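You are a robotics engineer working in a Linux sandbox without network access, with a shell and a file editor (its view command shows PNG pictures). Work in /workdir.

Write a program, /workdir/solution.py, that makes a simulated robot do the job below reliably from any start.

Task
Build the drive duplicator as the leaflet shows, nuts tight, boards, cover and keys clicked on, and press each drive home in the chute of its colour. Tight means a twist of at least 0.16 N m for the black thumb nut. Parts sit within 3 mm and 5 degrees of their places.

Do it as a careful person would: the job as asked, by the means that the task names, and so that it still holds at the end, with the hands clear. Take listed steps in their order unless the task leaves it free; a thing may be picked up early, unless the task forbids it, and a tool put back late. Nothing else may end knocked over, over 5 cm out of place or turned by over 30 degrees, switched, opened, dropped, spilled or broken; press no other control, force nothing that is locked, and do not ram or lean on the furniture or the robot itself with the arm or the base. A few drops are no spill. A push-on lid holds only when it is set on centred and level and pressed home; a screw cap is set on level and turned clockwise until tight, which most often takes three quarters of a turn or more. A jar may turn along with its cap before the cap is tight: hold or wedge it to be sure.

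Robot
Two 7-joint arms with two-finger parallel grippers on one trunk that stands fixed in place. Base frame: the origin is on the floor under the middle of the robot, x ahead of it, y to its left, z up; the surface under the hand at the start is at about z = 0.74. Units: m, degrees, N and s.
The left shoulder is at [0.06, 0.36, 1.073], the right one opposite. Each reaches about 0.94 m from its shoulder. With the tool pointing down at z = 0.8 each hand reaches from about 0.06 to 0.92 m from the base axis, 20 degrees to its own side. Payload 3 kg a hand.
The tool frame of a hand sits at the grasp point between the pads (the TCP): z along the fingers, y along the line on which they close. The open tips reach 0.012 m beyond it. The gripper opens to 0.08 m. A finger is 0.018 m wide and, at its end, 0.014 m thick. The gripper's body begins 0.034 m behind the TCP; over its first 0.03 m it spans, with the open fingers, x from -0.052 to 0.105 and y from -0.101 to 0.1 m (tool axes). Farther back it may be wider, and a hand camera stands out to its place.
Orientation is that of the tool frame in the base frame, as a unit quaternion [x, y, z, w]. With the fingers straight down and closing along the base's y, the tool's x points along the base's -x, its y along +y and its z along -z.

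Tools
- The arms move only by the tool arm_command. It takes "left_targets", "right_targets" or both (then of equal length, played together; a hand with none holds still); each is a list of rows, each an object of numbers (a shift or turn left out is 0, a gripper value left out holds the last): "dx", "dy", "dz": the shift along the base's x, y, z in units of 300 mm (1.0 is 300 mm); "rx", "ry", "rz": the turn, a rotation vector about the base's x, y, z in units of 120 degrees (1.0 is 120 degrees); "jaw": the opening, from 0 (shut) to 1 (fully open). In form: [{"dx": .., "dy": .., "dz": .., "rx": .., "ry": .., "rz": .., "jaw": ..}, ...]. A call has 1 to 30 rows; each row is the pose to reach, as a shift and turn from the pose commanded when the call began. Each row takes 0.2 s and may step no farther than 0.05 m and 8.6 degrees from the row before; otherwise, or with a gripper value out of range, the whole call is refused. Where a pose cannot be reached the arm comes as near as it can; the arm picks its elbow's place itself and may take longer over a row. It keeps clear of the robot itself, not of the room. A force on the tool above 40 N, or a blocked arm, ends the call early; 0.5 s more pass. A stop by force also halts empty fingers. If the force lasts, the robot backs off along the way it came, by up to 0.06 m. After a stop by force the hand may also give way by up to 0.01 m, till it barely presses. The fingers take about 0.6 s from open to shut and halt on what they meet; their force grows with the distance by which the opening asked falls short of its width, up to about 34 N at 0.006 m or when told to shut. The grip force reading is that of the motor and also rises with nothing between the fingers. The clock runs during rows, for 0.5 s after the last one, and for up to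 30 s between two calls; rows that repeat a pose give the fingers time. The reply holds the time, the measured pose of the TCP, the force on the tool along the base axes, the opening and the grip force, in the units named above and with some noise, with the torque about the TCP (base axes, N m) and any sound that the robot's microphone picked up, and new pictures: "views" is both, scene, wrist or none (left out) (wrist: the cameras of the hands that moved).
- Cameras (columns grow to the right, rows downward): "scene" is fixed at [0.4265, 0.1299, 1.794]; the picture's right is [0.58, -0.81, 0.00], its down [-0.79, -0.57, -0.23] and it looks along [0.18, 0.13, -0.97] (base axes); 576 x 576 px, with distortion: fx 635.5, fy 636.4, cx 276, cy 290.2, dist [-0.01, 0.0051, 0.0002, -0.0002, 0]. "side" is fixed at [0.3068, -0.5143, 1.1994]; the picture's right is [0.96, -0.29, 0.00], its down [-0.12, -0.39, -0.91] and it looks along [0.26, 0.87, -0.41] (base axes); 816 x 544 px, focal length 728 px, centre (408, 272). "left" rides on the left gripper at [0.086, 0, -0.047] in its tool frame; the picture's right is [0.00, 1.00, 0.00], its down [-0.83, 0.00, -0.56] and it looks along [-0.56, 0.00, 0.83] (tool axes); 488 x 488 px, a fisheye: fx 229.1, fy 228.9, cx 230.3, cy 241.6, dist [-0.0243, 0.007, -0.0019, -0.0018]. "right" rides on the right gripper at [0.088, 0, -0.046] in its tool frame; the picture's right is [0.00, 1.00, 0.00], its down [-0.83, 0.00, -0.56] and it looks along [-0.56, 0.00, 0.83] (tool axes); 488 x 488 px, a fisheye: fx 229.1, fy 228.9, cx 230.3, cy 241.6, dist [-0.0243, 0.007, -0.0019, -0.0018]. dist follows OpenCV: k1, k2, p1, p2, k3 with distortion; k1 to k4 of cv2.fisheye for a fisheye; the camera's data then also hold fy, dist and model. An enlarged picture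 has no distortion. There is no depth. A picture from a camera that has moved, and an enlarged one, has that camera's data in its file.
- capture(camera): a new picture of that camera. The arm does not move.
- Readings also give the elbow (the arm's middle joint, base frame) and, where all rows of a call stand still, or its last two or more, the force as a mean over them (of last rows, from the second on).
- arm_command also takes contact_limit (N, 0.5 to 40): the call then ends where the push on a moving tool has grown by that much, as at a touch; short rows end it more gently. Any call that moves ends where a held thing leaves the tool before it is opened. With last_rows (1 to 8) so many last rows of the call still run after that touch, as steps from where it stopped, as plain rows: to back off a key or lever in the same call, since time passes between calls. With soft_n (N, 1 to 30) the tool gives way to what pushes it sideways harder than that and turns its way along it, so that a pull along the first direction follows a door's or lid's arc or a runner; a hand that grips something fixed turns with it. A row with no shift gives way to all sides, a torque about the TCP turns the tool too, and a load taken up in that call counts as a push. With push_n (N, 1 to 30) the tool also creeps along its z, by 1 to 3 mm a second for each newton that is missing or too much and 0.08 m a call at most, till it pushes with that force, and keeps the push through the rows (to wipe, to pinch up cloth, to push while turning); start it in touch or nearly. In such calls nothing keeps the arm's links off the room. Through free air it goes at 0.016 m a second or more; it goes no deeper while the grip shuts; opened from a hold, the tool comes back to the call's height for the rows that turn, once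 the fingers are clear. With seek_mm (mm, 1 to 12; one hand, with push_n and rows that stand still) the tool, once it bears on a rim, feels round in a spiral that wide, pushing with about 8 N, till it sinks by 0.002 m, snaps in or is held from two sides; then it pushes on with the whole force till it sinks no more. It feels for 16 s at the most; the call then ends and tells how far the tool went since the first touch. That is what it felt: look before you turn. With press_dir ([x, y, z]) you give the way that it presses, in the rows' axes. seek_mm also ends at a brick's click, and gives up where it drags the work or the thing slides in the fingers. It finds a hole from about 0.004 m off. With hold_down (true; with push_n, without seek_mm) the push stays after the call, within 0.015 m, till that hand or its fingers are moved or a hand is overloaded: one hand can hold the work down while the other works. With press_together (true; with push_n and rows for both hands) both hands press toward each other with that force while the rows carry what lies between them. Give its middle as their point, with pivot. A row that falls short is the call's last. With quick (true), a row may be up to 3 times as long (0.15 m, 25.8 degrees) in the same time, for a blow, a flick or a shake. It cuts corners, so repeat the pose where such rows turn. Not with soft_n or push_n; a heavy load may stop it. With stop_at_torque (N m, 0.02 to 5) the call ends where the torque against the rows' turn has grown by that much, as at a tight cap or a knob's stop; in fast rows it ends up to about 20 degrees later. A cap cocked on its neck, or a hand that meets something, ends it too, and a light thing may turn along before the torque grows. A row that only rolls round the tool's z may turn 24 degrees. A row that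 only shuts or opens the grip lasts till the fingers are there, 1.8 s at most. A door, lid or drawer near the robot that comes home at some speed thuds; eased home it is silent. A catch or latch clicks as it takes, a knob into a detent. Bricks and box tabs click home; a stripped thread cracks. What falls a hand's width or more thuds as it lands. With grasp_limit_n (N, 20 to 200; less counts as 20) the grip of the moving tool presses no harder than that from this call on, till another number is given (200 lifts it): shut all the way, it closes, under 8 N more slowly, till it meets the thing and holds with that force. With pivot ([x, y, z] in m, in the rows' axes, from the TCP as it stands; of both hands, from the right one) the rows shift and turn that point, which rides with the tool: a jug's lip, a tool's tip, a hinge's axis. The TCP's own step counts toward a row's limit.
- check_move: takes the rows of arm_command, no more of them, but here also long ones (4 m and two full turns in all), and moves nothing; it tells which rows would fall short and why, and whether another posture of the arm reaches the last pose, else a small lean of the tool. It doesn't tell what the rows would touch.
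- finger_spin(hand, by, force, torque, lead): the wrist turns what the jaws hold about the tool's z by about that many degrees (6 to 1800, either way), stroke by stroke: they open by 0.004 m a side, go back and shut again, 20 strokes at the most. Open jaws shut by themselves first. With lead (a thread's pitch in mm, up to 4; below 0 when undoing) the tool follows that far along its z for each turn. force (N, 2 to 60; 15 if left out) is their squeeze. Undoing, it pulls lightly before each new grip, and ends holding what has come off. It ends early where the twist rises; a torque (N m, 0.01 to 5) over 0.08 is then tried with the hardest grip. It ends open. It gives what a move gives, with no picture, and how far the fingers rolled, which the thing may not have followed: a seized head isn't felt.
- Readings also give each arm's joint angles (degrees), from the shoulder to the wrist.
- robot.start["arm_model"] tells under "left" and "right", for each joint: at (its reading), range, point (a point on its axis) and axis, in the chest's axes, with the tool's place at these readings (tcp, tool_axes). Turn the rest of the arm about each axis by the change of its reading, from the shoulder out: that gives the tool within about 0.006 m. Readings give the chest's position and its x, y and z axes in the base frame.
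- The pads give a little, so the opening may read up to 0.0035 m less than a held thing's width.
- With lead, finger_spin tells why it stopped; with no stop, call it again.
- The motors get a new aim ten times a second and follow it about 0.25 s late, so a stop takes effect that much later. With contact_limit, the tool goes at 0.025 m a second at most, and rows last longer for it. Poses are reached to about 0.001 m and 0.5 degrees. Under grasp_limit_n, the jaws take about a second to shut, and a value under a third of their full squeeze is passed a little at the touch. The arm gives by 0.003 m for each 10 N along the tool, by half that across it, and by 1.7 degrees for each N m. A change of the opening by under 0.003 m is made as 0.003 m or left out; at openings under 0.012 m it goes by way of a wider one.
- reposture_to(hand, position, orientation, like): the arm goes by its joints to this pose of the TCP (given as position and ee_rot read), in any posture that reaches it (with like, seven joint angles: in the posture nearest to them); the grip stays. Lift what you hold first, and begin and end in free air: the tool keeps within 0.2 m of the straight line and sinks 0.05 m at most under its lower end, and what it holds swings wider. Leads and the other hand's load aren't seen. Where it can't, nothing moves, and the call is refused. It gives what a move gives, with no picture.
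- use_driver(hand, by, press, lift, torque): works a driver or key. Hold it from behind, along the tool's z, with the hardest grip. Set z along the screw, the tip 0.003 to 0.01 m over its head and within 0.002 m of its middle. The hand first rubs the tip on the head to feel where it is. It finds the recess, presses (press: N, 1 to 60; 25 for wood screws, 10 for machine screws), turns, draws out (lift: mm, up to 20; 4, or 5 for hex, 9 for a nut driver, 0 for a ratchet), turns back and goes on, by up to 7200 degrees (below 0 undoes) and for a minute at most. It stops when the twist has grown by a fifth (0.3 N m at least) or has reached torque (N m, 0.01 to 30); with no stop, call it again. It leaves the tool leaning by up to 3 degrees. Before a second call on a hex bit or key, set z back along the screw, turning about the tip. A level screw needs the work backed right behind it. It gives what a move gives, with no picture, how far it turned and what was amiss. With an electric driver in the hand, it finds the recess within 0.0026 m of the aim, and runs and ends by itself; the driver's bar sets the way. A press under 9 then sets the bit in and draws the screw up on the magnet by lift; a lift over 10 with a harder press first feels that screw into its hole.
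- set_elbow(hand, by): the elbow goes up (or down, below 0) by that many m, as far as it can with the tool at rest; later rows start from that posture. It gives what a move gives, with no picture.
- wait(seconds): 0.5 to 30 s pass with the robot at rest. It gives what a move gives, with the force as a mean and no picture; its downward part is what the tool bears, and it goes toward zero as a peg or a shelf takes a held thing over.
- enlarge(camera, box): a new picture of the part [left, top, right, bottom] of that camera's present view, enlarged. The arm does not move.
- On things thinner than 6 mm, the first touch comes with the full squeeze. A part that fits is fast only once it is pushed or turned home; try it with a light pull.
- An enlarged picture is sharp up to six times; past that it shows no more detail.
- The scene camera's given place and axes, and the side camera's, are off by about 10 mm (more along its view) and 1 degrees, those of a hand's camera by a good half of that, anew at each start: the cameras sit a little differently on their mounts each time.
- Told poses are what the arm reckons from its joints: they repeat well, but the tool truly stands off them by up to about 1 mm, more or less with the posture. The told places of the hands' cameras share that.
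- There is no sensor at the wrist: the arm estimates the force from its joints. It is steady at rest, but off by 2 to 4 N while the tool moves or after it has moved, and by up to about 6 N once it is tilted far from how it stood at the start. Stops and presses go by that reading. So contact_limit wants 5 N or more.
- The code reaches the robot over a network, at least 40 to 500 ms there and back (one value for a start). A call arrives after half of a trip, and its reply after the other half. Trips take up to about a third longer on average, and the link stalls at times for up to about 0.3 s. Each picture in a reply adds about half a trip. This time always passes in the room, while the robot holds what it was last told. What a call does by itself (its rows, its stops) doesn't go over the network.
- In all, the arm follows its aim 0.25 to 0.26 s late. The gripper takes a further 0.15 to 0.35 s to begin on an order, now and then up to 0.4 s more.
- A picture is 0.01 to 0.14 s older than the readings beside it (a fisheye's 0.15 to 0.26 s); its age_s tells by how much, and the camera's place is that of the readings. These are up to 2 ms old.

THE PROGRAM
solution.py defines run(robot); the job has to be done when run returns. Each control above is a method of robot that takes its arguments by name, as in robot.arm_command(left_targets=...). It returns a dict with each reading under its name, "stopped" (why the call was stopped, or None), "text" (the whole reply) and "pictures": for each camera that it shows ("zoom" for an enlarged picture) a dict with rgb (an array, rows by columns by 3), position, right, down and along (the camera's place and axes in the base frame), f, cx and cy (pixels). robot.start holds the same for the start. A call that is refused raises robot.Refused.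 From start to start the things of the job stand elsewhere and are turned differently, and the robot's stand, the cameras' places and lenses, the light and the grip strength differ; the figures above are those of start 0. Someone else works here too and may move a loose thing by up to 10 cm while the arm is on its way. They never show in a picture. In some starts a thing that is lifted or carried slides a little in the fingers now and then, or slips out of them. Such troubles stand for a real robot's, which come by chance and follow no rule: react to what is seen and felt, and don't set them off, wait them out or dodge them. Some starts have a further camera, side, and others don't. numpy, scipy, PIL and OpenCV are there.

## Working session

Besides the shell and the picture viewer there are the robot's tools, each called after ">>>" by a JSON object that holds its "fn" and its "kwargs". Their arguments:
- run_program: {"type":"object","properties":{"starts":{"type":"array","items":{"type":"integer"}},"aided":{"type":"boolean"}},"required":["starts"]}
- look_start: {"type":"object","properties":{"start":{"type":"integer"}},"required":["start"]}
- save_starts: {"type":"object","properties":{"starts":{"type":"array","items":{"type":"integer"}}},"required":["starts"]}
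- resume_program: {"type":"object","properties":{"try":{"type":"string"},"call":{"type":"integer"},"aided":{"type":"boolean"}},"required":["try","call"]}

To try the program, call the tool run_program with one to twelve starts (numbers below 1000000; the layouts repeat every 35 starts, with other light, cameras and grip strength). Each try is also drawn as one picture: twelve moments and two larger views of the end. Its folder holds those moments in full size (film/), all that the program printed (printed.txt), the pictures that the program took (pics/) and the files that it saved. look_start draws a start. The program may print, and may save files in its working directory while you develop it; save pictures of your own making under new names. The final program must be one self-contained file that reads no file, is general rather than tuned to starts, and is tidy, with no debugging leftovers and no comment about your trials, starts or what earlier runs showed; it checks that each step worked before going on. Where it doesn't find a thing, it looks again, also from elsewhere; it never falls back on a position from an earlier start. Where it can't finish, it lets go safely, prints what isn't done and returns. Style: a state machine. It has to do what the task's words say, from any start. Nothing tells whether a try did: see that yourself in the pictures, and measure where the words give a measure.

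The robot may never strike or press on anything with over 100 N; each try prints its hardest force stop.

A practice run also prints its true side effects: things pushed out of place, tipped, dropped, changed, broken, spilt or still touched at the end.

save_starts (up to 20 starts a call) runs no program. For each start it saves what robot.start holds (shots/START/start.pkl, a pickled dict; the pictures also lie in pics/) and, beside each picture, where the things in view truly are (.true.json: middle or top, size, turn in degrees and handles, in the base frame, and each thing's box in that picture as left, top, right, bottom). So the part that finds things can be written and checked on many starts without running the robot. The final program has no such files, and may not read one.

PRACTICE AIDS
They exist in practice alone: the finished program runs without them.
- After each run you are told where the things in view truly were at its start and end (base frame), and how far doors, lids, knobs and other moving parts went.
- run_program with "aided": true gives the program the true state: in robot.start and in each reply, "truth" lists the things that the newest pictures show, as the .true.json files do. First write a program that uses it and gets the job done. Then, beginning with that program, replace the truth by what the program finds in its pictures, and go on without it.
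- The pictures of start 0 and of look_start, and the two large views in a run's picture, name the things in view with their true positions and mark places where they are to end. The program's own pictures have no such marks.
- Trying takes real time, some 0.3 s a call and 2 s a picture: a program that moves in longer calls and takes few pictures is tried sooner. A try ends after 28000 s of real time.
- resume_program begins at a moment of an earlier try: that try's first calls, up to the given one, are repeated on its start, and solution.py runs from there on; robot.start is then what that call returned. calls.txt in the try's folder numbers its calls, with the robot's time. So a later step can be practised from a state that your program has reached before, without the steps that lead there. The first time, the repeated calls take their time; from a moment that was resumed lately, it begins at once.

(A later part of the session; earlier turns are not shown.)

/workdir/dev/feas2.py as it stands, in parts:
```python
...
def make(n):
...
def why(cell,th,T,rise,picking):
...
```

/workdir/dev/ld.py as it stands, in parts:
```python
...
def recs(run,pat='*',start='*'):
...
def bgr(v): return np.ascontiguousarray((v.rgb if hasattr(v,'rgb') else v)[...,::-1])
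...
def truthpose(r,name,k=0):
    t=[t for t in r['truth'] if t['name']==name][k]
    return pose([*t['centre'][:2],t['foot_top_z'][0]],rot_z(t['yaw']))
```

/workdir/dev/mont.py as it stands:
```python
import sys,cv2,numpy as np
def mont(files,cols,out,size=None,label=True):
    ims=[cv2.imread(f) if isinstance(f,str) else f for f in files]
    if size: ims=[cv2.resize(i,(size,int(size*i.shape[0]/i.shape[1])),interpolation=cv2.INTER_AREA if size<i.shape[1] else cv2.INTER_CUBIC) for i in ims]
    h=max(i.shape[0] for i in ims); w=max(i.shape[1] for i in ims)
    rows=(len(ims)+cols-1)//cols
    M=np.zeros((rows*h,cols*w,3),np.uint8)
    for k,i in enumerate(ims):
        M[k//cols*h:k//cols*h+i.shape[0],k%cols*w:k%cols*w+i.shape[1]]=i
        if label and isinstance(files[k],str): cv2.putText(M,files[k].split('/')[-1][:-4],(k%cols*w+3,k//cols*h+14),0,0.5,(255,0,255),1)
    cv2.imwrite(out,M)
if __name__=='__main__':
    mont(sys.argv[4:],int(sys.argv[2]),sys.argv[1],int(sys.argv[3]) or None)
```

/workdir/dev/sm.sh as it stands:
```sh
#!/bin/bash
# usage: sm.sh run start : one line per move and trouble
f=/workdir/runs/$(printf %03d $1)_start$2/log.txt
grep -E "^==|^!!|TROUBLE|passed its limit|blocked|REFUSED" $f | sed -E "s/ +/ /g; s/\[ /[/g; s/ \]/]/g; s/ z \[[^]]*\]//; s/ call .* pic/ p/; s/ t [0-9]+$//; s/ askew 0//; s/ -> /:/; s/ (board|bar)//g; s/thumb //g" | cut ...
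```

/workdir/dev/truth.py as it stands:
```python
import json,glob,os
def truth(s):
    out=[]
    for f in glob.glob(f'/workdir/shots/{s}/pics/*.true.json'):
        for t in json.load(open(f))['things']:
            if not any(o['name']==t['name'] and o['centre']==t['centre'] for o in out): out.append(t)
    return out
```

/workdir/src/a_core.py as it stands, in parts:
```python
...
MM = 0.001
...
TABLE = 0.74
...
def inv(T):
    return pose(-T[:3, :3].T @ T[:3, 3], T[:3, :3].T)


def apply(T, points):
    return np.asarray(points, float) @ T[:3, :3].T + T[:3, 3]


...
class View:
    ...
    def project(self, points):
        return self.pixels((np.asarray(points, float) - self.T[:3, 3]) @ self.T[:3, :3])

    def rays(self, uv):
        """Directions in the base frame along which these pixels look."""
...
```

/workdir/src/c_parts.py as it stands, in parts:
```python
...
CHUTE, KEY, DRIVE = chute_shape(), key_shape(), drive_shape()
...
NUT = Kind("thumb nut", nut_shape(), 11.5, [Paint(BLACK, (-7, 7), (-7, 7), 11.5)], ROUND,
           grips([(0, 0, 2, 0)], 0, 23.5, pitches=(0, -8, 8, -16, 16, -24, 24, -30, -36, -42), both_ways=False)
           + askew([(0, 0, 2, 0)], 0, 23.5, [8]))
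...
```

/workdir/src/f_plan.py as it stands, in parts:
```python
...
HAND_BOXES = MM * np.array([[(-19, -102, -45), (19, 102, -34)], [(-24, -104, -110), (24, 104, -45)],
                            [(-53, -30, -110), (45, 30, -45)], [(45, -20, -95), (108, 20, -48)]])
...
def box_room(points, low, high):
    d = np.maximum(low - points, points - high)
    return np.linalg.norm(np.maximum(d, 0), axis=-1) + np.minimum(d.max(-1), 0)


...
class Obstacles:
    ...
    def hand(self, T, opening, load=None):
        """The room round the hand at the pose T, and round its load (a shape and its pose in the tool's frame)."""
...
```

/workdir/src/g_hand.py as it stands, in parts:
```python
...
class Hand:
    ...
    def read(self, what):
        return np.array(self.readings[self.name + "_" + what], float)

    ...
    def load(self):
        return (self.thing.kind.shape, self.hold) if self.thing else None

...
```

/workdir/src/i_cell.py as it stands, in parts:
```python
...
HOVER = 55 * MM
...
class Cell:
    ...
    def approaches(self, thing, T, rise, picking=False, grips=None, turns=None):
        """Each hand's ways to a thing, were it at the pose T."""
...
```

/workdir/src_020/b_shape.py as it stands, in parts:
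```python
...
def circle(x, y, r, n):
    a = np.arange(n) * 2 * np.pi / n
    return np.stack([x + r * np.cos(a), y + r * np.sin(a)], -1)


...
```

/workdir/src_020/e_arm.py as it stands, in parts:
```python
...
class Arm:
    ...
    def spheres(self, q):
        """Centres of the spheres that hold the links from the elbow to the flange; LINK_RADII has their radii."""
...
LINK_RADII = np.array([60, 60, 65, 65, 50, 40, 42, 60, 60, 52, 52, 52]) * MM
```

```bash
cd /workdir && cat > dev/t40.py <<'E'
exec(open('/workdir/dev/feas2.py').read().split("if __name__")[0])
import matplotlib
E
python3 -c "import matplotlib" 2>&1; cat > dev/t40.py <<'E'
exec(open('/workdir/dev/feas2.py').read().split("if __name__")[0])
ims=[]
for n in map(int,sys.argv[1:]):
    cell=make(n); im=np.full((700,600,3),255,np.uint8)
    def px(p): return (int((0.65-p[1])*600),int((1.25-p[0])*700))
    def px(p): return (int((0.62-p[1])*580),int((1.3-p[0])*580))
    for p in cell.clutter[np.argsort(cell.clutter[:,2])]:
        h=(p[2]-TABLE)/0.2; cv2.circle(im,px(p),2,(int(255*(1-min(1,h))),0,int(255*min(1,h))),-1)
    for t in cell.things+[cell.base]:
        c=apply(t.T,t.kind.shape.corners); cv2.polylines(im,[cv2.convexHull(np.array([px(p) for p in c]))],True,(0,120,0),1)
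    ims.append(im)
    nut=max([t for t in cell.things if t.kind is NUT],key=lambda t:t.T[0,3])
    cell.things=[t for t in cell.things if t.kind.shape is not DRIVE]
    why(cell,nut,nut.T,HOVER,True)
cv2.imwrite('v/a.png',np.hstack(ims))
E
OMP_NUM_THREADS=1 python3 dev/t40.py 17 27
```

```text
Traceback (most recent call last):
  File "<string>", line 1, in <module>
    import matplotlib
ModuleNotFoundError: No module named 'matplotlib'
   survey off red key [ 162.378 -227.697   -0.092] -12.000197856493584
    pick thumb nut [ 0.917 -0.149] yaw 0 far [0.997, 0.883] n 11 ok 0
       right links -9 hand -7 [ 7.  0. 16.] w24 [ 0.58 -0.14 -0.8 ] [('rack', -9), ('thumb nut', 8)]
       right links -17 hand 4 [ 7.  0. 16.] w24 [ 0.53  0.29 -0.8 ] [('rack', -17), ('thumb nut', 9)]
    pick thumb nut [ 0.893 -0.079] yaw -0 far [0.941, 0.879] n 14 ok 0
       right links 14 hand 0 [ 7.  0. 16.] w24 [ 0.51  0.29 -0.81] [('rack', 0), ('thumb nut', 8)]
       right links 31 hand -1 [ 6.  0. 16.] w24 [ 0.48  0.13 -0.87] [('rack', -1), ('thumb nut', 8)]
```

View /workdir/v/a.png

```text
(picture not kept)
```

```bash
cd /workdir && cat src/c_parts.py
```

```text
# ---------------------------------------------------------------- the parts of the kit (mm, from the middle of the foot)

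ROWS = {"A": 49, "B": 5}
LETTERS = {"A": ([(-4.7, -4.4), (-1.25, 4.7)], [(1.25, 4.7), (4.7, -4.4)], [(-1.7, -2.5), (1.7, -2.5)]),
           "B": ([(-4.45, -4.6), (-4.45, 4.6)], [(-3.8, 5.25), (1.2, 5.25), (3.4, 4.4), (4.1, 2.5)],
                 [(-3.8, -5.25), (1.3, -5.25), (3.6, -4.5), (4.7, -2.4)])}
STUDS = ((-88, 27), (88, 27))
STEMS = (2, 26, 50)
PLATE = 10
PANEL = -47


def base_shape():
    s = Shape(3.0)
    s.solids += [Solid(rectangle(-103, 103, -74, 74), 3, 7.5), Solid(rectangle(-101, 101, -72, 72), 2, PLATE)]
    s.rim(rectangle(-104, 104, -75, 75), PLATE, trim=4, radius=3.7, weight=0.5)
    s.rim(rectangle(-104, 104, -75, 75), 2, face=-1, trim=4, radius=3.7, weight=0.2)
    s.pitch = 0.8
    for row, strokes in LETTERS.items():
        for stroke in strokes:
            for (x0, y0), (x1, y1) in zip(stroke, stroke[1:]):
                s.edge((x0, y0 + ROWS[row], PLATE), (x1, y1 + ROWS[row], PLATE), UP, UP, weight=2)
    for x, y in [(x, y) for y in ROWS.values() for x in (-66, -35, 28, 66)] + [(-48, -47), (36, -55)]:
        s.cylinder(x, y, 3, PLATE, 13, top=0.3, foot=1)
        s.cylinder(x, y, 2, 13, 15, sides=0)
    for x, y in STUDS:
        s.cylinder(x, y, 2.95, PLATE, 37.5, top=0, foot=1)
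        s.ring(x, y, 2.95, 38.7, radius=1.5)
    return s.done()


def board_shape(length, width, top):
    s = Shape()
    s.box(-length, length, -width, width, top - 1.6, top, sides=0)
    s.box(0.2 - length, length - 0.2, 0.1 - width, width - 0.1, 0, top - 1.6, top=0, foot=0.5, corner=1.5)
    return s


def connector_shape():
    s = board_shape(45, 13, 7.6)
    s.box(-42, 1.2, 7.45, 11.6, 7.6, 14.3, foot=0.5)
    return s.done()


def switch_shape():
    s = board_shape(60, 16, 7.8)
    s.box(-52, -16, -4.9, 4.9, 7.8, 14, foot=0.5)
    for x in STEMS:
        s.box(x - 6, x + 6, -6, 6, 7.8, 11.3, sides=0)
        s.box(x - 2.3, x + 2.3, -2.3, 2.3, 11.3, 21.9, foot=0.5)
    return s.done()


def chute_shape():
    s = Shape(1.5)
    for side in (-1, 1):
        s.solids += [Solid(rectangle(-55.2, 55.2, *sorted(side * np.array([14.5, 17.5]))), 0, 51.8),
                     Solid(rectangle(*sorted(side * np.array([52.2, 55.2])), -17.5, 17.5), 0, 51.8)]
        s.box(*sorted(side * np.array([54, 98])), -12, 12, 0, 5.8, foot=0.5)
        s.ring(side * 66, 0, 3.25, 5.8, wall=-1)
    outline = rectangle(-55.2, 55.2, -17.5, 17.5)
    s.rim(outline, 51.8)
    s.rim(outline, 0, face=-1, weight=0.5)
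    s.uprights(outline, 0, 51.8)
    s.rim(rectangle(-51.3, 51.3, -13.55, 13.55), 49.7, wall=-1)
    return s.done()


def clamp_shape():
    s = Shape(0.7)
    s.box(-10, 10, -32, 32, 5.3, 15, foot=1, corner=2.2)
    s.box(-9.6, 9.6, -9.3, 9.3, 0, 5.3, top=0, foot=0.5)
    s.ring(0, 0, 3.35, 15, wall=-1)
    return s.done()


def nut_shape():
    s = Shape(0.6)
    s.cylinder(0, 0, 11.7, 0, 10.5, top=0, sides=0.5, foot=0.5)
    s.cylinder(0, 0, 11, 10.5, 11.5, sides=0)
    s.ring(0, 0, 3.35, 11.5, wall=-1)
    return s.done()


def display_shape():
    s = Shape(0.7)
    s.box(-20.85, 20.85, -8.95, 8.95, 6.2, 17, foot=1)
    s.box(-15, 15, -1.8, 1.8, 0, 6.2, top=0, foot=1)
    s.rim(rectangle(-18.1, 18.1, -6.55, 6.55), 17)
    return s.done()


def cover_shape():
    s = Shape()
    s.box(-63.5, 63.5, -19.5, 19.5, 0, 16.1, foot=0.5, corner=2.2)
    s.rim(rectangle(-56, -12, -10, 10), 16.1, wall=-1)
    for x in STEMS:
        s.rim(rectangle(x - 3.6, x + 3.6, -3.6, 3.6), 16.1, wall=-1)
    return s.done()


def key_shape():
    s = Shape(0.5)
    s.cylinder(0, 0, 7.5, 0, 9.7, top=0, foot=1)
    s.solids.append(Solid(circle(0, 0, 6.5, 12), 9.7, 10.9))
    s.ring(0, 0, 7.5, 10.9, radius=1.2)
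    return s.done()


def drive_shape():
    s = Shape(1.5)
    s.solids += [Solid(rectangle(-50.8, 50.8, -11, 13), 0, 144), Solid(rectangle(-46, 46, -13, 0), 0, 141),
                 Solid(rectangle(-44, 44, -10, 10), 144, 147)]
    s.rim(rectangle(-40.2, 40.2, -9.3, 9.3), 147)
    s.edge((-45, -11, 144.2), (45, -11, 144.2), UP, (0, -1, 0), weight=0.3)
    for x in (-50.8, 50.8):
        out = (np.sign(x), 0, 0)
        s.edge((40.2 * out[0], -8.5, 147), (40.2 * out[0], 8.5, 147), UP, out, weight=2)
        s.edge((x, 13, 1), (x, 13, 143), out, (0, 1, 0), weight=0.3)
        s.edge((x, -10.5, 1), (x, -10.5, 141), out, out, weight=0.15)
        s.edge((x, -9, 143.8), (x, 12, 143.8), UP, out, weight=0.5)
        s.edge((x, -9, 0), (x, 12, 0), -UP, out, weight=1.5)
        for hole in (circle(6.7, z, 1.6, 8) for z in (28.5, 70.1, 130.1)):
            for p, q in zip(hole, np.roll(hole, -1, 0)):
                s.edge((x, *p), (x, *q), out, out, weight=2.5)
    return s.done()


class Grip:
    """A way to hold a part: the tool's pose T in the part's frame and the width between the pads.

    The tips are at (x, y, z) in mm. They close along the part's y, or along its x for a yaw of 90. Where reach or room
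    is short, the hand meets the part askew, at the pose `first`. The part then lines up with the pads more or less."""

    def __init__(self, x, y, z, yaw, pitch, width, cost, roll, skew):
        R, slant = tool_down(yaw, pitch), math.radians(math.hypot(roll, skew))
        self.T = pose(np.array([x, y, z + 8 * abs(math.sin(math.radians(pitch)))]) * MM - 12 * MM * R[:, 2], R)
        self.first = pose(apply(self.T, 4 * MM * UP), rot_z(skew) @ R @ rot_x(roll)) @ place(z=-4)
        self.width, self.askew = width * MM, slant > 0
        self.widest = (width + 18 * math.sin(slant)) / math.cos(slant) * MM
        self.opening = min(OPEN, self.widest + 10 * MM)
        tips = [(u * 9 * MM, v * (self.opening / 2 + 13 * MM), 12 * MM) for u in (-1, 1) for v in (-1, 1)]
        self.first[2, 3] += max(0.0, 0.5 * MM - apply(self.first, tips)[:, 2].min())
        self.cost = cost + (pitch / 25) ** 2 + (6 + abs(roll) + abs(skew) / 4) * self.askew


def grips(spots, yaw, width, cost=0.0, pitches=(0, -12, 12, -18, -24, 24, -36), both_ways=True, slants=((0, 0),)):
    return [Grip(x, y, z, yaw + flip, pitch, width, cost + extra, *slant) for x, y, z, extra in spots
            for flip in ((0, 180) if both_ways else (0,)) for pitch in pitches for slant in slants]


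def askew(spots, yaw, width, rolls, skews=(), pitches=(0, -12, 12, -24, 24, -36), both_ways=False):
    rolls, skews = ([0] + [sign * angle for angle in angles for sign in (-1, 1)] for angles in (rolls, skews))
    return grips(spots, yaw, width, 0, pitches, both_ways, [(roll, skew) for roll in rolls for skew in skews][1:])


class Paint:
    """A patch of one colour on top of a part. Colours are tones less those of the base."""

    def __init__(self, colour, x, y, z):
        light = np.exp(np.linalg.solve(TONES, colour))
        self.colours = np.log(light + GLARES[:, None]) @ TONES.T
        self.leeway = (0.4, 0.1, 0.09) + np.abs(self.colours) * (0, 0.2, 0.25)
        spans = [np.linspace(*span, 5) if np.ndim(span) else [span] for span in (x, y, z)]
        self.points = np.stack(np.meshgrid(*spans), -1).reshape(-1, 3) * MM

    def agreement(self, tones):
        """How well these tones agree with the paint under more or less glare, from 0 to 1."""
        misses = np.sum(((tones[:, None] - self.colours) / self.leeway) ** 2, -1)
        return np.mean(np.max(np.exp(-0.5 * misses - 0.7 * GLARES), 1))


GLARES = np.array([0, 0.12, 0.3, 0.6])
GREY, WHITE, BLACK = (-0.05, 0, 0), (0.2, 0.02, 0.03), (-1.15, -0.03, 0)
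GREEN, TEAL, ORANGE = (-0.65, -0.42, 0), (-0.55, -0.5, -0.16), (-0.4, 0.31, 0.47)
RED, YELLOW, SCREEN = (-0.67, 0.58, 0.3), (-0.17, 0.1, 0.55), (-0.17, -0.05, 0.09)


class Kind:
    """A kind of part. top is the height of its clearest rims; turns lists the turns that leave it the same.

    A part that clicks on has presses: ways to set the fingertips on its middle."""

    def __init__(self, name, shape, top, paints, turns=(0,), holds=(), presses=()):
        self.name, self.shape, self.top, self.paints = name, shape, top * MM, paints
        self.turns, self.grips, self.presses, self.round = turns, holds, presses, len(turns) > 2


def presses(x, y, z, yaws, opening=0):
    return [grip for yaw in yaws for grip in grips([(x, y, z, 0)], yaw, opening, pitches=(0, -10, 10, -20, 20))]


HALF, ROUND = (0, 180), tuple(range(0, 360, 15))
CHUTE_GRIPS = (grips([(x, 0, 36, abs(x) / 15) for x in (0, -25, 25)], 0, 35, both_ways=False)
               + grips([(x, y, 38, abs(x) / 15) for x in (0, -25, 25) for y in (-15.5, 15.5)], 0, 4, 0.5,
                       both_ways=False)
               + grips([(x, 0, 36, 0) for x in (-53.2, 53.2)], 90, 4, 2.0, (0, -8, 8, -16, 16), False)
               + grips([(x, 0, 39, 0) for x in (-53.2, 53.2)], 90, 4, 2.0, (-24, 24, -30, 30), False)
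               + askew([(0, 0, 36, 0)], 0, 35, (8, 16, 24)))
KEY_GRIPS = grips([(0, 0, 2, 0)], 0, 15, both_ways=False) + askew([(0, 0, 2, 0)], 0, 15, [8])
DRIVE_GRIPS = (grips([(0, 0, 126, 0), (0, 0, 132, 2), (-25, 0, 126, 5), (25, 0, 126, 5)], 0, 26, pitches=range(-60, 61, 10))
               + askew([(0, 0, 126, 0)], 0, 26, (5, 10, 15, 20, 25), (), range(-45, 46, 15), True))

BASE = Kind("base", base_shape(), 7, [Paint(GREY, (-90, 90), (-68, -62), PLATE)])
CONNECTOR = Kind("connector board", connector_shape(), 7.6,
                 [Paint(GREEN, (5, 40), (-11, -8), 7.6), Paint(GREEN, (-40, 40), (-6, 0), 7.6),
                  Paint(BLACK, (-38, -3), (9, 10), 14.3)],
                 holds=grips([(x, 0, 1.5, abs(x) / 10) for x in (0, -18, 18)], 0, 26)
                 + grips([(-20, 9.5, 8.6, 0)], 90, 44, 4.0)
                 + askew([(-8, 9.5, 8.6, 0)], 0, 4.2, [8], (20, 40), both_ways=True), presses=presses(0, -3, 7.6, [90]))
CHUTE, KEY, DRIVE = chute_shape(), key_shape(), drive_shape()
TEAL_CHUTE, ORANGE_CHUTE = (
    Kind(name + " chute", CHUTE, 51, [Paint(colour, (-50, 50), y, 51.3) for y in (-15.6, 15.6)], HALF, CHUTE_GRIPS)
    for name, colour in (("teal", TEAL), ("orange", ORANGE)))
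CLAMP = Kind("clamp bar", clamp_shape(), 15, [Paint(GREY, (-6, 6), y, 15) for y in ((-28, -8), (8, 28))], HALF,
             grips([(0, 0, 6.5, 0)], 90, 20, 1.0, both_ways=False) + grips([(0, 0, 6.5, 0)], 0, 64, both_ways=False)
             + askew([(0, 0, 6.5, 0)], 90, 20, [8], (20, 35, 50)))
NUT = Kind("thumb nut", nut_shape(), 11.5, [Paint(BLACK, (-7, 7), (-7, 7), 11.5)], ROUND,
           grips([(0, 0, 2, 0)], 0, 23.5, pitches=(0, -8, 8, -16, 16, -24, 24, -30, -36, -42), both_ways=False)
           + askew([(0, 0, 2, 0)], 0, 23.5, [8]))
SWITCH = Kind("switch board", switch_shape(), 7.2,
              [Paint(GREEN, (-55, 55), y, 7.8) for y in (-12, 12)] + [Paint(BLACK, (-48, -20), (-3, 3), 14)],
              holds=grips([(26, 0, 14.8, 0)], 90, 52.6, 2.0) + grips([(14, 0, 14.8, 0)], 90, 28.6, 2.0)
              + grips([(x, 0, 1.5, abs(x) / 8) for x in (0, -25, 25, -50, 50)], 0, 32)
              + askew([(2, 0, 13, 0)], 0, 4.6, (8, 16), (20, 40), both_ways=True),
              presses=presses(-24, 0, 14, [0]))
DISPLAY = Kind("display", display_shape(), 17, [Paint(SCREEN, (-14, 14), (-4, 4), 17)], HALF,
               grips([(0, 0, 7.5, 0)], 0, 18, both_ways=False) + grips([(0, 0, 7.5, 0)], 90, 41.7, both_ways=False)
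               + askew([(0, 0, 7.5, 0)], 0, 18, [8], (20, 35, 50)) + askew([(0, 0, 7.5, 0)], 90, 41.7, (), (12, 24)),
               presses(0, 0, 17, [0, 90]))
COVER = Kind("cover", cover_shape(), 16.1, [Paint(BLACK, (-58, 58), y, 16.1) for y in (-15, 15)],
             holds=grips([(x, 0, 4, abs(x) / 20) for x in (0, -25, 25)], 0, 39)
             + grips([(x, 0, 2, 0) for x in (-62.5, 62.5)], 0, 39, 3.0, (-36, -30, -24, -18, 18, 24, 30, 36))
             + askew([(0, 0, 4, 0), (-40, 0, 4, 2), (40, 0, 4, 2)], 0, 39, [8], (20, 35), both_ways=True),
             presses=presses(0, 0, 16.1, [0], 12))
WHITE_KEY, RED_KEY, YELLOW_KEY = (
    Kind(name + " key", KEY, 10, [Paint(colour, (-4, 4), (-4, 4), 10.9)], ROUND, KEY_GRIPS, presses(0, 0, 10.9, [0]))
    for name, colour in (("white", WHITE), ("red", RED), ("yellow", YELLOW)))
TEAL_DRIVE, ORANGE_DRIVE = (
    Kind(name + " drive", DRIVE, 146, [Paint(colour, x, (-6, 6), 147) for x in ((-35, -5), (5, 35))],
         holds=DRIVE_GRIPS, presses=presses(0, 0, 147, [0, 45, 90, 135]))
    for name, colour in (("teal", TEAL), ("orange", ORANGE)))


class Seat:
    """A place in the duplicator. The part first meets it `entry` mm above it, and slides in freely to `rest` mm."""

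    def __init__(self, kind, label, x, y, z, entry, rest):
        self.kind, self.name, self.T = kind, (label + " " + kind.name).strip(), place(x, y, z)
        self.entry, self.rest = entry * MM, rest * MM


LEAFLET = [
    [Seat(CONNECTOR, side, 0, y, PLATE, 5, 1) for side, y in zip(("rear", "front"), ROWS.values())],
    [Seat(TEAL_CHUTE, "", 0, ROWS["A"], PLATE, 15, 0), Seat(ORANGE_CHUTE, "", 0, ROWS["B"], PLATE, 15, 0)],
    [Seat(CLAMP, side, x, y, PLATE + 0.6, 28.5, 0) for side, (x, y) in zip(HANDS, STUDS)],
    [Seat(NUT, side, x, y, PLATE + 15.6, 13.5, 6.4) for side, (x, y) in zip(HANDS, STUDS)],
    [Seat(SWITCH, "", 0, PANEL, PLATE, 5, 1)],
    [Seat(DISPLAY, "", -34, PANEL, PLATE + 7.8, 6.5, 1.5)],
    [Seat(COVER, "", 0, PANEL, PLATE, 25, 1.5)],
    [Seat(kind, "", x, PANEL, PLATE + 16.5, 6, 1.5) for kind, x in zip((WHITE_KEY, RED_KEY, YELLOW_KEY), STEMS)],
    [Seat(kind, "", 0, y, PLATE + 8.5, 44, 6) for kind, y in zip((TEAL_DRIVE, ORANGE_DRIVE), ROWS.values())],
]
```

```bash
cd /workdir && cat dev/ld.py; cat dev/show.py; python3 - <<'E'
import json,glob
for n in (17,27):
    print(n,[ (t['name'],t['centre']) for f in sorted(glob.glob(f'shots/{n}/pics/*scene*.true.json')) for t in (json.load(open(f)) if isinstance(json.load(open(f)),list) else json.load(open(f)).get('things'))][:0])
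E
ls runs/023_start20 | head -5; ls runs/023_start20/film; dev/sm.sh 23 20
```

```text
import sys,glob,pickle
sys.path.insert(0,'/workdir/dev')
for _p in sorted(glob.glob('/workdir/src/*.py')):
    exec(compile(open(_p).read(),_p,'exec'))
from mont import mont
np.set_printoptions(precision=3,suppress=True,linewidth=170)
def recs(run,pat='*',start='*'):
    out=[]
    for f in sorted(glob.glob(f'/workdir/runs/{int(run):03d}_start{start}/p[0-9]*_{pat}.pkl')):
        r=pickle.load(open(f,'rb'))
        if r['pic']['rgb'].ndim<3: r['pic']['rgb']=cv2.imdecode(r['pic']['rgb'],1)
        r['v']=View(r['pic'])
        if 'fix' in r: r['v'].T=r['v'].told@r['fix']; r['v'].tool=r['tool']; r['v'].screens=[(PALM if a else FINGER,T,g) for a,T,g in r['screens']]
        r['tag']=r['tag']; r['n']=int(f.split('/')[-1][1:].split('_')[0]); out.append(r)
    return out
def bgr(v): return np.ascontiguousarray((v.rgb if hasattr(v,'rgb') else v)[...,::-1])
def lab(im,t):
    im=im.copy(); cv2.putText(im,str(t),(3,14),0,0.5,(255,0,255),1); return im
def draw(v,items,im=None,match=False):
    im=bgr(v).copy() if im is None else im
    for shape,T,*scr in items:
        o=Outline(v,shape,T,scr[0] if scr else (),most=3000)
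        if len(o.index)<1: continue
        o.match(max(2,0.5*o.scale))
        for u,f,t in zip(o.uv,o.offset,o.trust):
            ok=abs(f)<0.7+0.25*o.scale and t>0.3
            x,y=int(round(u[0])),int(round(u[1]))
            im[y:y+1,x:x+1]=(255,0,255) if ok else (0,255,255)
    return im
def ortho(v,T,x0,x1,y0,y1,z,res,grid=5,plane='xy'):
    xs=np.arange(x0,x1,res);ys=np.arange(y1,y0,-res);X,Y=np.meshgrid(xs,ys);Z=np.full(X.shape,z)
    G=np.stack({'xy':[X,Y,Z],'xz':[X,Z,Y],'yz':[Z,X,Y]}[plane],-1)*MM
    uv=v.project(apply(T,G)).astype(np.float32)
    im=cv2.remap(bgr(v),uv[...,0],uv[...,1],cv2.INTER_CUBIC)
    im=(255*(im/255.)**0.75).astype(np.uint8)
    if grid:
        for x in np.arange(math.ceil(x0/grid)*grid,x1,grid):
            for y in np.arange(math.ceil(y0/grid)*grid,y1,grid):
                cv2.drawMarker(im,(int(round((x-x0)/res)),int(round((y1-y)/res))),(255,0,255),cv2.MARKER_CROSS,3)
            if x%(2*grid)==0: cv2.putText(im,'%g'%x,(int((x-x0)/res)-8,im.shape[0]-3),0,0.4,(255,0,255),1)
        for y in np.arange(math.ceil(y0/grid)*grid,y1,grid): cv2.putText(im,'%g'%y,(0,int((y1-y)/res)+4),0,0.4,(255,0,255),1)
    return im
def truthpose(r,name,k=0):
    t=[t for t in r['truth'] if t['name']==name][k]
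    return pose([*t['centre'][:2],t['foot_top_z'][0]],rot_z(t['yaw']))
exec(open('/workdir/dev/ld.py').read())
run,start=sys.argv[1:3]; size=int(sys.argv[3]); ims=[]
for n in sys.argv[4:]:
    f=glob.glob(f'/workdir/runs/{int(run):03d}_start{start}/p{int(n):03d}_*.pkl')[0]; r=pickle.load(open(f,'rb'))
    ims.append(lab(cv2.resize(bgr(cv2.imdecode(r['pic']['rgb'],1)),(size,size),interpolation=cv2.INTER_AREA),f'{n} {r["tag"]}'))
k=max(1,1200//size); ims+=[ims[0]*0]*(-len(ims)%k if len(ims)>k else 0)
cv2.imwrite('/workdir/v/a.png',np.vstack([np.hstack(ims[i:i+k]) for i in range(0,len(ims),k)]))
17 []
27 []
calls.txt
film
film.png
log.txt
p000_survey.pkl
00_0s.png
01_56s.png
02_95s.png
03_153s.png
04_269s.png
05_422s.png
06_579s.png
07_803s.png
08_994s.png
09_1227s.png
10_1461s.png
11_1759s.png
== connector:front connector left cost 1.23 w 26.00 at [0. 0. 14.] p 106
== connector:rear connector left cost 2.33 w 26.00 at [0. 0. 14.] p 117
== orange chute:orange chute left cost 0.29 w 35.00 at [0. 0. 48.] p 138
== teal chute:teal chute left cost 2.36 w 4.00 at [-53. 0. 48.] p 154
== clamp:left clamp left cost 2.01 w 64.00 at [0. 0. 19.] p 170
== clamp:right clamp left cost 2.03 w 64.00 at [0. 0. 19.] p 177
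== nut:spot right cost 8.31 w 23.50 at [-3. 0. 16.] p 188
== nut:right nut right cost 0.30 w 23.50 at [0. 0. 14.] p 190
== orange drive:spot left cost 0.58 w 26.00 at [-2. 0. 139.] p 196
== orange drive:spot right cost 0.54 w 26.00 at [0. 0. 138.] p 198
== orange drive:spot right cost 0.54 w 26.00 at [0. 0. 138.] p 199
== teal drive:spot right cost 1.90 w 26.00 at [4. -0. 140.] p 202
== nut:spot right cost 11.83 w 23.50 at [6. 0. 16.] p 206
== nut:left nut left cost 0.31 w 23.50 at [0. 0. 14.] p 208
== switch:switch left cost 4.06 w 52.60 at [26. 2. 28.] p 218
== display:spot left cost 24.50 w 18.00 at [2. 0. 21.] askew 35 p 226
!! TROUBLE in sight : the display is not where it was
!! after recover: [('display module', [717, 546, 748], -30.0, 0)] missing []
== display:spot left cost 30.00 w 18.00 at [-5. 0. 22.] askew 50 p 307
== display:display left cost 0.89 w 18.00 at [0. 0. 20.] p 310
== cover:cover left cost 7.97 w 39.00 at [68. 0. 16.] p 326
== white key:white key left cost 0.72 w 15.00 at [0. 0. 14.] p 345
== yellow key:yellow key right cost 0.73 w 15.00 at [0. 0. 14.] p 361
== red key:red key right cost 0.73 w 15.00 at [0. 0. 14.] p 377
== teal drive:teal drive left cost 0.28 w 26.00 at [0. 0. 138.] p 393
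== orange drive:orange drive left cost 2.19 w 26.00 at [0. 0. 138.] p 406
```

```bash
cd /workdir && python3 dev/show.py 23 20 600 196 202 && cp v/a.png v/b.png && python3 - <<'E'
import cv2,numpy as np
a=cv2.imread('/workdir/runs/023_start20/film/08_994s.png'); b=cv2.imread('/workdir/runs/023_start20/film/09_1227s.png'); print(a.shape)
c=cv2.imread('/workdir/v/b.png')
ab=np.hstack([cv2.resize(x,(600,int(600*x.shape[0]/x.shape[1]))) for x in (a,b)])
cv2.imwrite('/workdir/v/a.png',np.vstack([ab,c]))
E
```

```text
(400, 640, 3)
```

View /workdir/v/a.png

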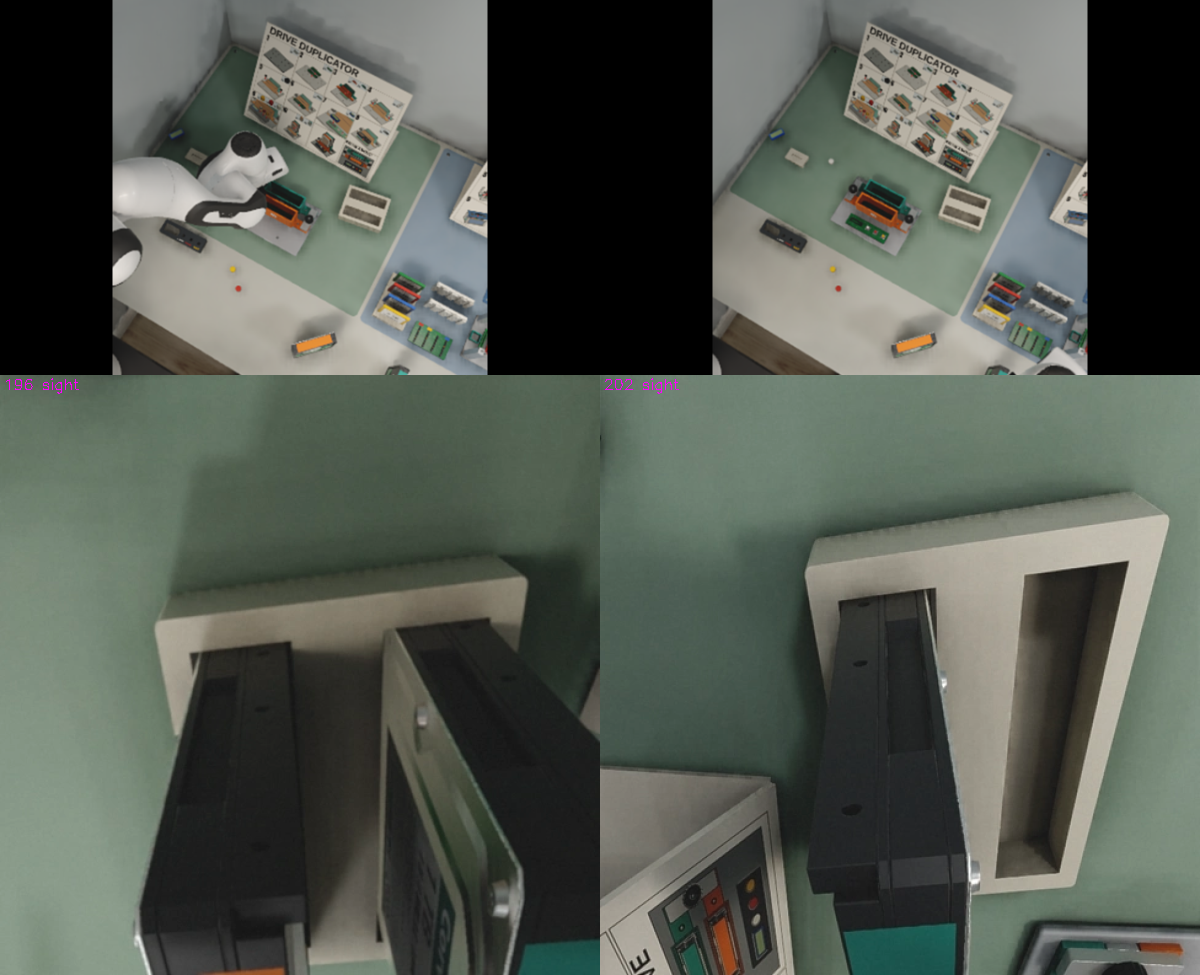

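```bash
cd /workdir && cat > dev/t41.py <<'E'
exec(open('/workdir/dev/ld.py').read())
R={r['n']:r for r in recs(23,'sight',20)}
def hit(v,uv,z):
    d=v.rays(np.array([uv],float)*v.size[0]/600)[0]; return v.T[:3,3]+d*(z-v.T[2,3])/d[2]
D=truthpose(R[202],'source drive'); D[2,3]=TABLE
print(D)
v=R[202]['v']
for uv in [(212,165),(537,117)]: print('bottom',apply(inv(D),hit(v,uv,TABLE))/MM)
for h in (20,24,26,28,30,34):
    print(h,[(apply(inv(D),hit(v,uv,TABLE+h*MM))/MM)[:2].round(1) for uv in [(206,197),(568,139),(475,512),(426,201),(528,187),(460,498)]])
E
python3 dev/t41.py
```

```text
[[ 0.139  0.99   0.     0.806]
 [-0.99   0.139  0.    -0.027]
 [ 0.     0.     1.     0.74 ]
 [ 0.     0.     0.     1.   ]]
bottom [58.824 21.761  0.   ]
bottom [ 59.61  -74.728   0.   ]
20 [array([55.7, 22.6]), array([ 57.9, -77.6]), array([-69. , -80.1]), array([ 48.5, -41.1]), array([ 48.8, -69.8]), array([-60. , -71.4])]
24 [array([56.5, 22. ]), array([ 58.6, -76. ]), array([-65.5, -78.5]), array([ 49.5, -40.3]), array([ 49.8, -68.4]), array([-56.8, -70. ])]
26 [array([56.9, 21.8]), array([ 59. , -75.2]), array([-63.8, -77.7]), array([ 50. , -39.9]), array([ 50.2, -67.7]), array([-55.2, -69.3])]
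28 [array([57.4, 21.5]), array([ 59.4, -74.4]), array([-62.1, -76.9]), array([ 50.5, -39.5]), array([ 50.7, -67. ]), array([-53.5, -68.6])]
30 [array([57.8, 21.2]), array([ 59.8, -73.6]), array([-60.4, -76. ]), array([ 51. , -39.1]), array([ 51.2, -66.3]), array([-51.9, -67.8])]
34 [array([58.6, 20.7]), array([ 60.6, -72.1]), array([-56.9, -74.4]), array([ 51.9, -38.3]), array([ 52.2, -64.9]), array([-48.7, -66.4])]
```

```bash
cd /workdir && cat > dev/t40.py <<'E'
exec(open('/workdir/dev/feas2.py').read().split("if __name__")[0])
for n in map(int,sys.argv[1:]):
    cell=make(n)
    nut=max([t for t in cell.things if t.kind is NUT],key=lambda t:t.T[0,3])
    print('drives',[t.T[:3,3] for t in cell.things if t.kind.shape is DRIVE])
    cell.things=[t for t in cell.things if t.kind.shape is not DRIVE]
    a=cell.approaches(nut,nut.T,HOVER,True)[1]
    for i,g in enumerate(a.grips):
        for j in range(len(a.places)):
            if a.costs[i,j]<np.inf:
                c,X=a.hand.arm.spheres(a.postures[i,j]); o=a.obstacles; c=c[0]; X=X[0]
                d=cdist(c,o.tall)-LINK_RADII[:,None]; k,m=np.unravel_index(d.argmin(),d.shape)
                P=apply(inv(X),cell.clutter); rooms=[box_room(P,*b) for b in HAND_BOXES]; b=int(np.argmin([r.min() for r in rooms]))
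                print('%.1f'%a.costs[i,j],'z',X[:3,2].round(2),'x',X[:3,0].round(2),'sphere',k,c[k].round(3),o.tall[m].round(3),'%.0f'%(d.min()*1e3),'box',b,'%.0f'%(rooms[b].min()*1e3),cell.clutter[rooms[b].argmin()].round(3))
E
OMP_NUM_THREADS=1 python3 dev/t40.py 17 27; cat src/e_arm.py
```

```text
   survey off red key [ 162.378 -227.697   -0.092] -12.000197856493584
drives [array([ 0.78 , -0.08 ,  0.743]), array([ 0.832, -0.056,  0.745])]
0.9 z [ 0.59  0.   -0.81] x [ 0.81 -0.    0.59] sphere 8 [ 0.727 -0.192  0.879] [ 0.7   -0.182  0.838] -10 box 2 -2 [ 0.837 -0.122  0.772]
0.6 z [ 0.57  0.15 -0.81] x [0.78 0.21 0.59] sphere 8 [ 0.723 -0.197  0.872] [ 0.7   -0.182  0.838] -16 box 0 0 [ 0.851 -0.064  0.773]
1.4 z [ 0.65 -0.17 -0.74] x [ 0.72 -0.19  0.67] sphere 7 [ 0.688 -0.133  0.838] [ 0.693 -0.182  0.838] -11 box 2 -12 [ 0.847 -0.118  0.772]
0.6 z [ 0.67  0.   -0.74] x [ 0.74 -0.    0.67] sphere 7 [ 0.685 -0.146  0.833] [ 0.686 -0.182  0.831] -24 box 2 -5 [ 0.831 -0.124  0.772]
0.5 z [ 0.65  0.17 -0.74] x [0.72 0.19 0.67] sphere 8 [ 0.711 -0.198  0.851] [ 0.693 -0.203  0.838] -37 box 0 -2 [ 0.861 -0.112  0.772]
2.7 z [ 0.58 -0.14 -0.8 ] x [ 0.81 -0.    0.59] sphere 8 [ 0.73  -0.175  0.891] [ 0.7   -0.182  0.838] 1 box 2 -7 [ 0.845 -0.119  0.772]
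0.6 z [ 0.6   0.02 -0.8 ] x [0.78 0.21 0.59] sphere 8 [ 0.725 -0.196  0.878] [ 0.7   -0.182  0.838] -11 box 0 -5 [ 0.861 -0.06   0.773]
1.0 z [ 0.57  0.17 -0.8 ] x [0.7  0.4  0.59] sphere 8 [ 0.722 -0.198  0.872] [ 0.7   -0.182  0.838] -16 box 0 -5 [ 0.837 -0.079  0.772]
0.8 z [ 0.6  -0.01 -0.8 ] x [ 0.78 -0.21  0.59] sphere 8 [ 0.726 -0.191  0.88 ] [ 0.7   -0.182  0.838] -9 box 2 -4 [ 0.847 -0.118  0.772]
0.5 z [ 0.58  0.14 -0.8 ] x [ 0.81 -0.    0.59] sphere 8 [ 0.722 -0.196  0.872] [ 0.7   -0.182  0.838] -17 box 2 4 [ 0.834 -0.123  0.772]
1.5 z [ 0.53  0.29 -0.8 ] x [0.78 0.21 0.59] sphere 8 [ 0.727 -0.198  0.88 ] [ 0.7   -0.182  0.838] -7 box 0 5 [ 0.945 -0.252  0.789]
drives [array([ 0.776, -0.098,  0.743]), array([ 0.728, -0.078,  0.742])]
1.4 z [ 0.48  0.13 -0.87] x [0.84 0.22 0.5 ] sphere 8 [ 0.716 -0.136  0.892] [ 0.644 -0.189  0.845] 41 box 2 -1 [ 0.814 -0.071  0.77 ]
2.1 z [ 0.43  0.25 -0.87] x [0.75 0.43 0.5 ] sphere 8 [ 0.721 -0.144  0.894] [ 0.644 -0.189  0.845] 42 box 3 -1 [ 0.931 -0.035  0.859]
0.7 z [ 0.59 -0.   -0.81] x [0.81 0.   0.59] sphere 8 [ 0.709 -0.134  0.884] [ 0.644 -0.182  0.838] 33 box 2 -6 [ 0.818 -0.062  0.77 ]
0.4 z [ 0.57  0.15 -0.81] x [0.78 0.21 0.59] sphere 8 [ 0.704 -0.143  0.873] [ 0.644 -0.182  0.838] 20 box 2 -6 [ 0.814 -0.075  0.77 ]
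2.5 z [ 0.51  0.29 -0.81] x [0.7  0.4  0.59] sphere 8 [ 0.707 -0.143  0.877] [ 0.644 -0.182  0.838] 24 box 2 0 [ 0.806 -0.094  0.77 ]
1.5 z [ 0.65 -0.17 -0.74] x [ 0.72 -0.19  0.67] sphere 8 [ 0.707 -0.114  0.889] [ 0.644 -0.182  0.838] 46 box 2 -11 [ 0.814 -0.075  0.77 ]
0.5 z [ 0.67 -0.   -0.74] x [0.74 0.   0.67] sphere 8 [ 0.705 -0.147  0.873] [ 0.644 -0.182  0.838] 19 box 2 -11 [ 0.816 -0.072  0.77 ]
0.4 z [ 0.65  0.17 -0.74] x [0.72 0.19 0.67] sphere 8 [ 0.694 -0.15   0.853] [ 0.644 -0.182  0.838] 1 box 2 -10 [ 0.812 -0.081  0.77 ]
2.5 z [ 0.58 -0.14 -0.8 ] x [0.81 0.   0.59] sphere 8 [ 0.711 -0.112  0.896] [ 0.644 -0.182  0.838] 53 box 2 -6 [ 0.82  -0.048  0.77 ]
0.5 z [ 0.6   0.02 -0.8 ] x [0.78 0.21 0.59] sphere 8 [ 0.708 -0.138  0.883] [ 0.644 -0.182  0.838] 29 box 2 -6 [ 0.816 -0.072  0.77 ]
0.4 z [ 0.57  0.17 -0.8 ] x [0.7  0.4  0.59] sphere 8 [ 0.703 -0.144  0.872] [ 0.644 -0.182  0.838] 18 box 2 -3 [ 0.809 -0.086  0.77 ]
0.7 z [ 0.6  -0.02 -0.8 ] x [ 0.78 -0.21  0.59] sphere 8 [ 0.709 -0.132  0.886] [ 0.644 -0.182  0.838] 35 box 2 -4 [ 0.818 -0.067  0.77 ]
0.4 z [ 0.58  0.14 -0.8 ] x [0.81 0.   0.59] sphere 8 [ 0.703 -0.143  0.874] [ 0.644 -0.182  0.838] 19 box 2 -3 [ 0.816 -0.072  0.77 ]
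0.5 z [ 0.53  0.28 -0.8 ] x [0.78 0.21 0.59] sphere 8 [ 0.704 -0.141  0.876] [ 0.644 -0.182  0.838] 22 box 2 -2 [ 0.812 -0.081  0.77 ]
# ---------------------------------------------------------------- the arm's joints and links

class Arm:
    """One arm's kinematics. Its methods take and give many postures (rows of seven angles in degrees) at once."""

    def __init__(self, hand, start):
        model = start["arm_model"][hand]
        chest = pose(start["chest position"], np.array(start["chest axes"]).T)
        self.side = 1 if hand == "left" else -1
        self.zero = np.array(model["at"], float)
        self.low, self.high = np.array(model["range"], float).T
        self.axis = unit(np.array(model["axis"]) @ chest[:3, :3].T)
        self.point = apply(chest, model["point"])
        u, _, vt = np.linalg.svd(np.array(model["tool_axes"]).T)
        self.tool = chest @ pose(model["tcp"], u @ vt)
        self.shoulder = self.point[0]

    def chain(self, q):
        """The joints' places, their axes and the tool's pose."""
        turn = np.radians(np.atleast_2d(q) - self.zero)
        R, p = np.tile(np.eye(3), (len(turn), 1, 1)), np.zeros((len(turn), 3))
        places, axes = [], []
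        for axis, point, angle in zip(self.axis, self.point, turn.T[:, :, None, None]):
            places.append(R @ point + p)
            axes.append(R @ axis)
            K = np.cross(np.eye(3), axis)
            R = R @ (np.eye(3) + np.sin(angle) * K + (1 - np.cos(angle)) * (K @ K))
            p = places[-1] - R @ point
        T = np.tile(np.eye(4), (len(turn), 1, 1))
        T[:, :3, :3], T[:, :3, 3] = R, p
        return np.stack(places, 1), np.stack(axes, 1), T @ self.tool

    def solve(self, poses, seed=None):
        """Postures with the elbow up that reach these poses, and by how many degrees they stay off the joints' ends."""
        poses = np.asarray(poses).reshape(-1, 4, 4)
        if seed is None:
            out = poses[:, :3, 3] - 0.21 * poses[:, :3, 2] - self.shoulder
            bearing = np.degrees(np.arctan2(out[:, 1], out[:, 0]))
            across = poses[:, :3, 1] - poses[:, :3, 2] * (poses[:, 2, 1] / (poses[:, 2, 2] - 1))[:, None]
            yaw = np.degrees(np.arctan2(-across[:, 0], across[:, 1]))
            q = np.tile([0.0, 10, 0, 110, 0, 60, 0], (len(poses), 1))
            q[:, 0], q[:, 6] = -self.side * bearing, wrap(self.side * (yaw - bearing) + 45) - 45
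        else:
            q = np.array(np.broadcast_to(seed, (len(poses), 7)), float)
        for _ in range(20):
            places, axes, T = self.chain(q)
            turn = Rotation.from_matrix(poses[:, :3, :3] @ T[:, :3, :3].transpose(0, 2, 1)).as_rotvec()
            miss = np.hstack([poses[:, :3, 3] - T[:, :3, 3], 0.3 * turn])
            if np.abs(miss).max() < 0.02 * MM:
                break
            J = np.concatenate([np.cross(axes, T[:, None, :3, 3] - places), 0.3 * axes], 2)
            inverse = J @ np.linalg.inv(J.transpose(0, 2, 1) @ J + 5e-5 * np.eye(6))
            step = (inverse @ miss[:, :, None])[:, :, 0]
            idle = unit(np.eye(7)[2] - (inverse @ J[:, 2, :, None])[:, :, 0])
            slope = np.sum(idle * SPRINGS * (np.radians(q) + step), 1) / (np.sum(idle ** 2 * SPRINGS, 1) + 0.2)
            step -= idle * slope[:, None]
            q += np.degrees(step / np.maximum(1, 2.5 * np.abs(step).max(1, keepdims=True)))
            q[:, 3] = np.maximum(q[:, 3], STRETCHED)
        ends = np.minimum(q - self.low, self.high - q)
        ends[:, 3] = np.minimum(ends[:, 3], q[:, 3] - STRETCHED)
        return q, np.where(np.abs(miss).max(1) < 0.5 * MM, ends.min(1), -1.0)

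    def spheres(self, q):
        """Centres of the spheres that hold the links from the elbow to the flange; LINK_RADII has their radii."""
        places, axes, T = self.chain(q)
        elbow, wrist, pin = places[:, 3], places[:, 5], axes[:, 3]
        along, bulge = -self.side * axes[:, 4], -self.side * axes[:, 5]
        z = T[:, :3, 2]
        flange = T[:, :3, 3] - 0.207 * z
        return np.stack([elbow + 0.05 * pin, elbow - 0.05 * pin, wrist - 0.3 * along, wrist - 0.22 * along,
                         wrist - 0.17 * along + 0.05 * bulge, wrist - 0.11 * along + 0.085 * bulge,
                         wrist - 0.06 * along + 0.09 * bulge, wrist + 0.075 * bulge, wrist,
                         flange - 0.035 * z, flange + 0.02 * z, flange + 0.07 * z], 1), T


STRETCHED = 28.0
SPRINGS = np.array([0, 0, 1, 0, 0.15, 0, 0])
LINK_RADII = np.array([60, 60, 65, 65, 50, 40, 42, 60, 60, 52, 52, 52]) * MM
```

```bash
cd /workdir && cat > dev/t42.py <<'E'
exec(open('/workdir/dev/feas2.py').read().split("if __name__")[0])
cell=make(17)
R=[r for r in recs(23,'survey',17) if r['v'].model]
for r in R[:30]: print(r['n'],r['cam'],r['v'].T[:3,3])
ims=[]
P=cell.clutter; P=P[(P[:,2]>TABLE+0.06)&(np.abs(P[:,0]-0.68)<0.1)&(np.abs(P[:,1]+0.2)<0.06)]
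top=P[cKDTree(P).query(P+(0,0,0.021))[0]>0.003]
for r in [r for r in R if r['cam']=='right'][::3][:3]:
    v=r['v']; v.T=v.told@cell_fix if False else v.T
    im=cv2.resize(bgr(v),None,fx=3,fy=3,interpolation=cv2.INTER_CUBIC)
    for u in v.project(top): cv2.circle(im,(int(u[0]*3+1),int(u[1]*3+1)),1,(255,0,255),-1)
    c=(v.project(np.array([[0.72,-0.17,0.8]]))[0]*3).astype(int); c=np.clip(c,200,1464-200)
    ims.append(im[c[1]-200:c[1]+200,c[0]-200:c[0]+200])
s=cv2.imread('shots/17/pics/000_scene.png') if glob.glob('shots/17/pics/000_scene.png') else None
ims2=[cv2.resize(s[230:530,276:576],(400,400),interpolation=cv2.INTER_CUBIC)]
cv2.imwrite('v/a.png',np.vstack([np.hstack(ims[:2]),np.hstack(ims[2:]+ims2)]))
E
OMP_NUM_THREADS=1 python3 dev/t42.py | tail -12
```

```text
24 left [0.779 0.38  1.14 ]
34 left [0.779 0.335 1.14 ]
35 left [0.734 0.379 1.139]
36 right [ 0.449 -0.05   1.14 ]
46 right [ 0.45  -0.005  1.14 ]
47 right [ 0.404 -0.051  1.14 ]
48 right [0.761 0.099 1.14 ]
58 right [0.761 0.145 1.14 ]
59 right [0.716 0.099 1.14 ]
60 right [ 0.742 -0.159  1.14 ]
70 right [ 0.742 -0.116  1.14 ]
71 right [ 0.696 -0.159  1.14 ]
```

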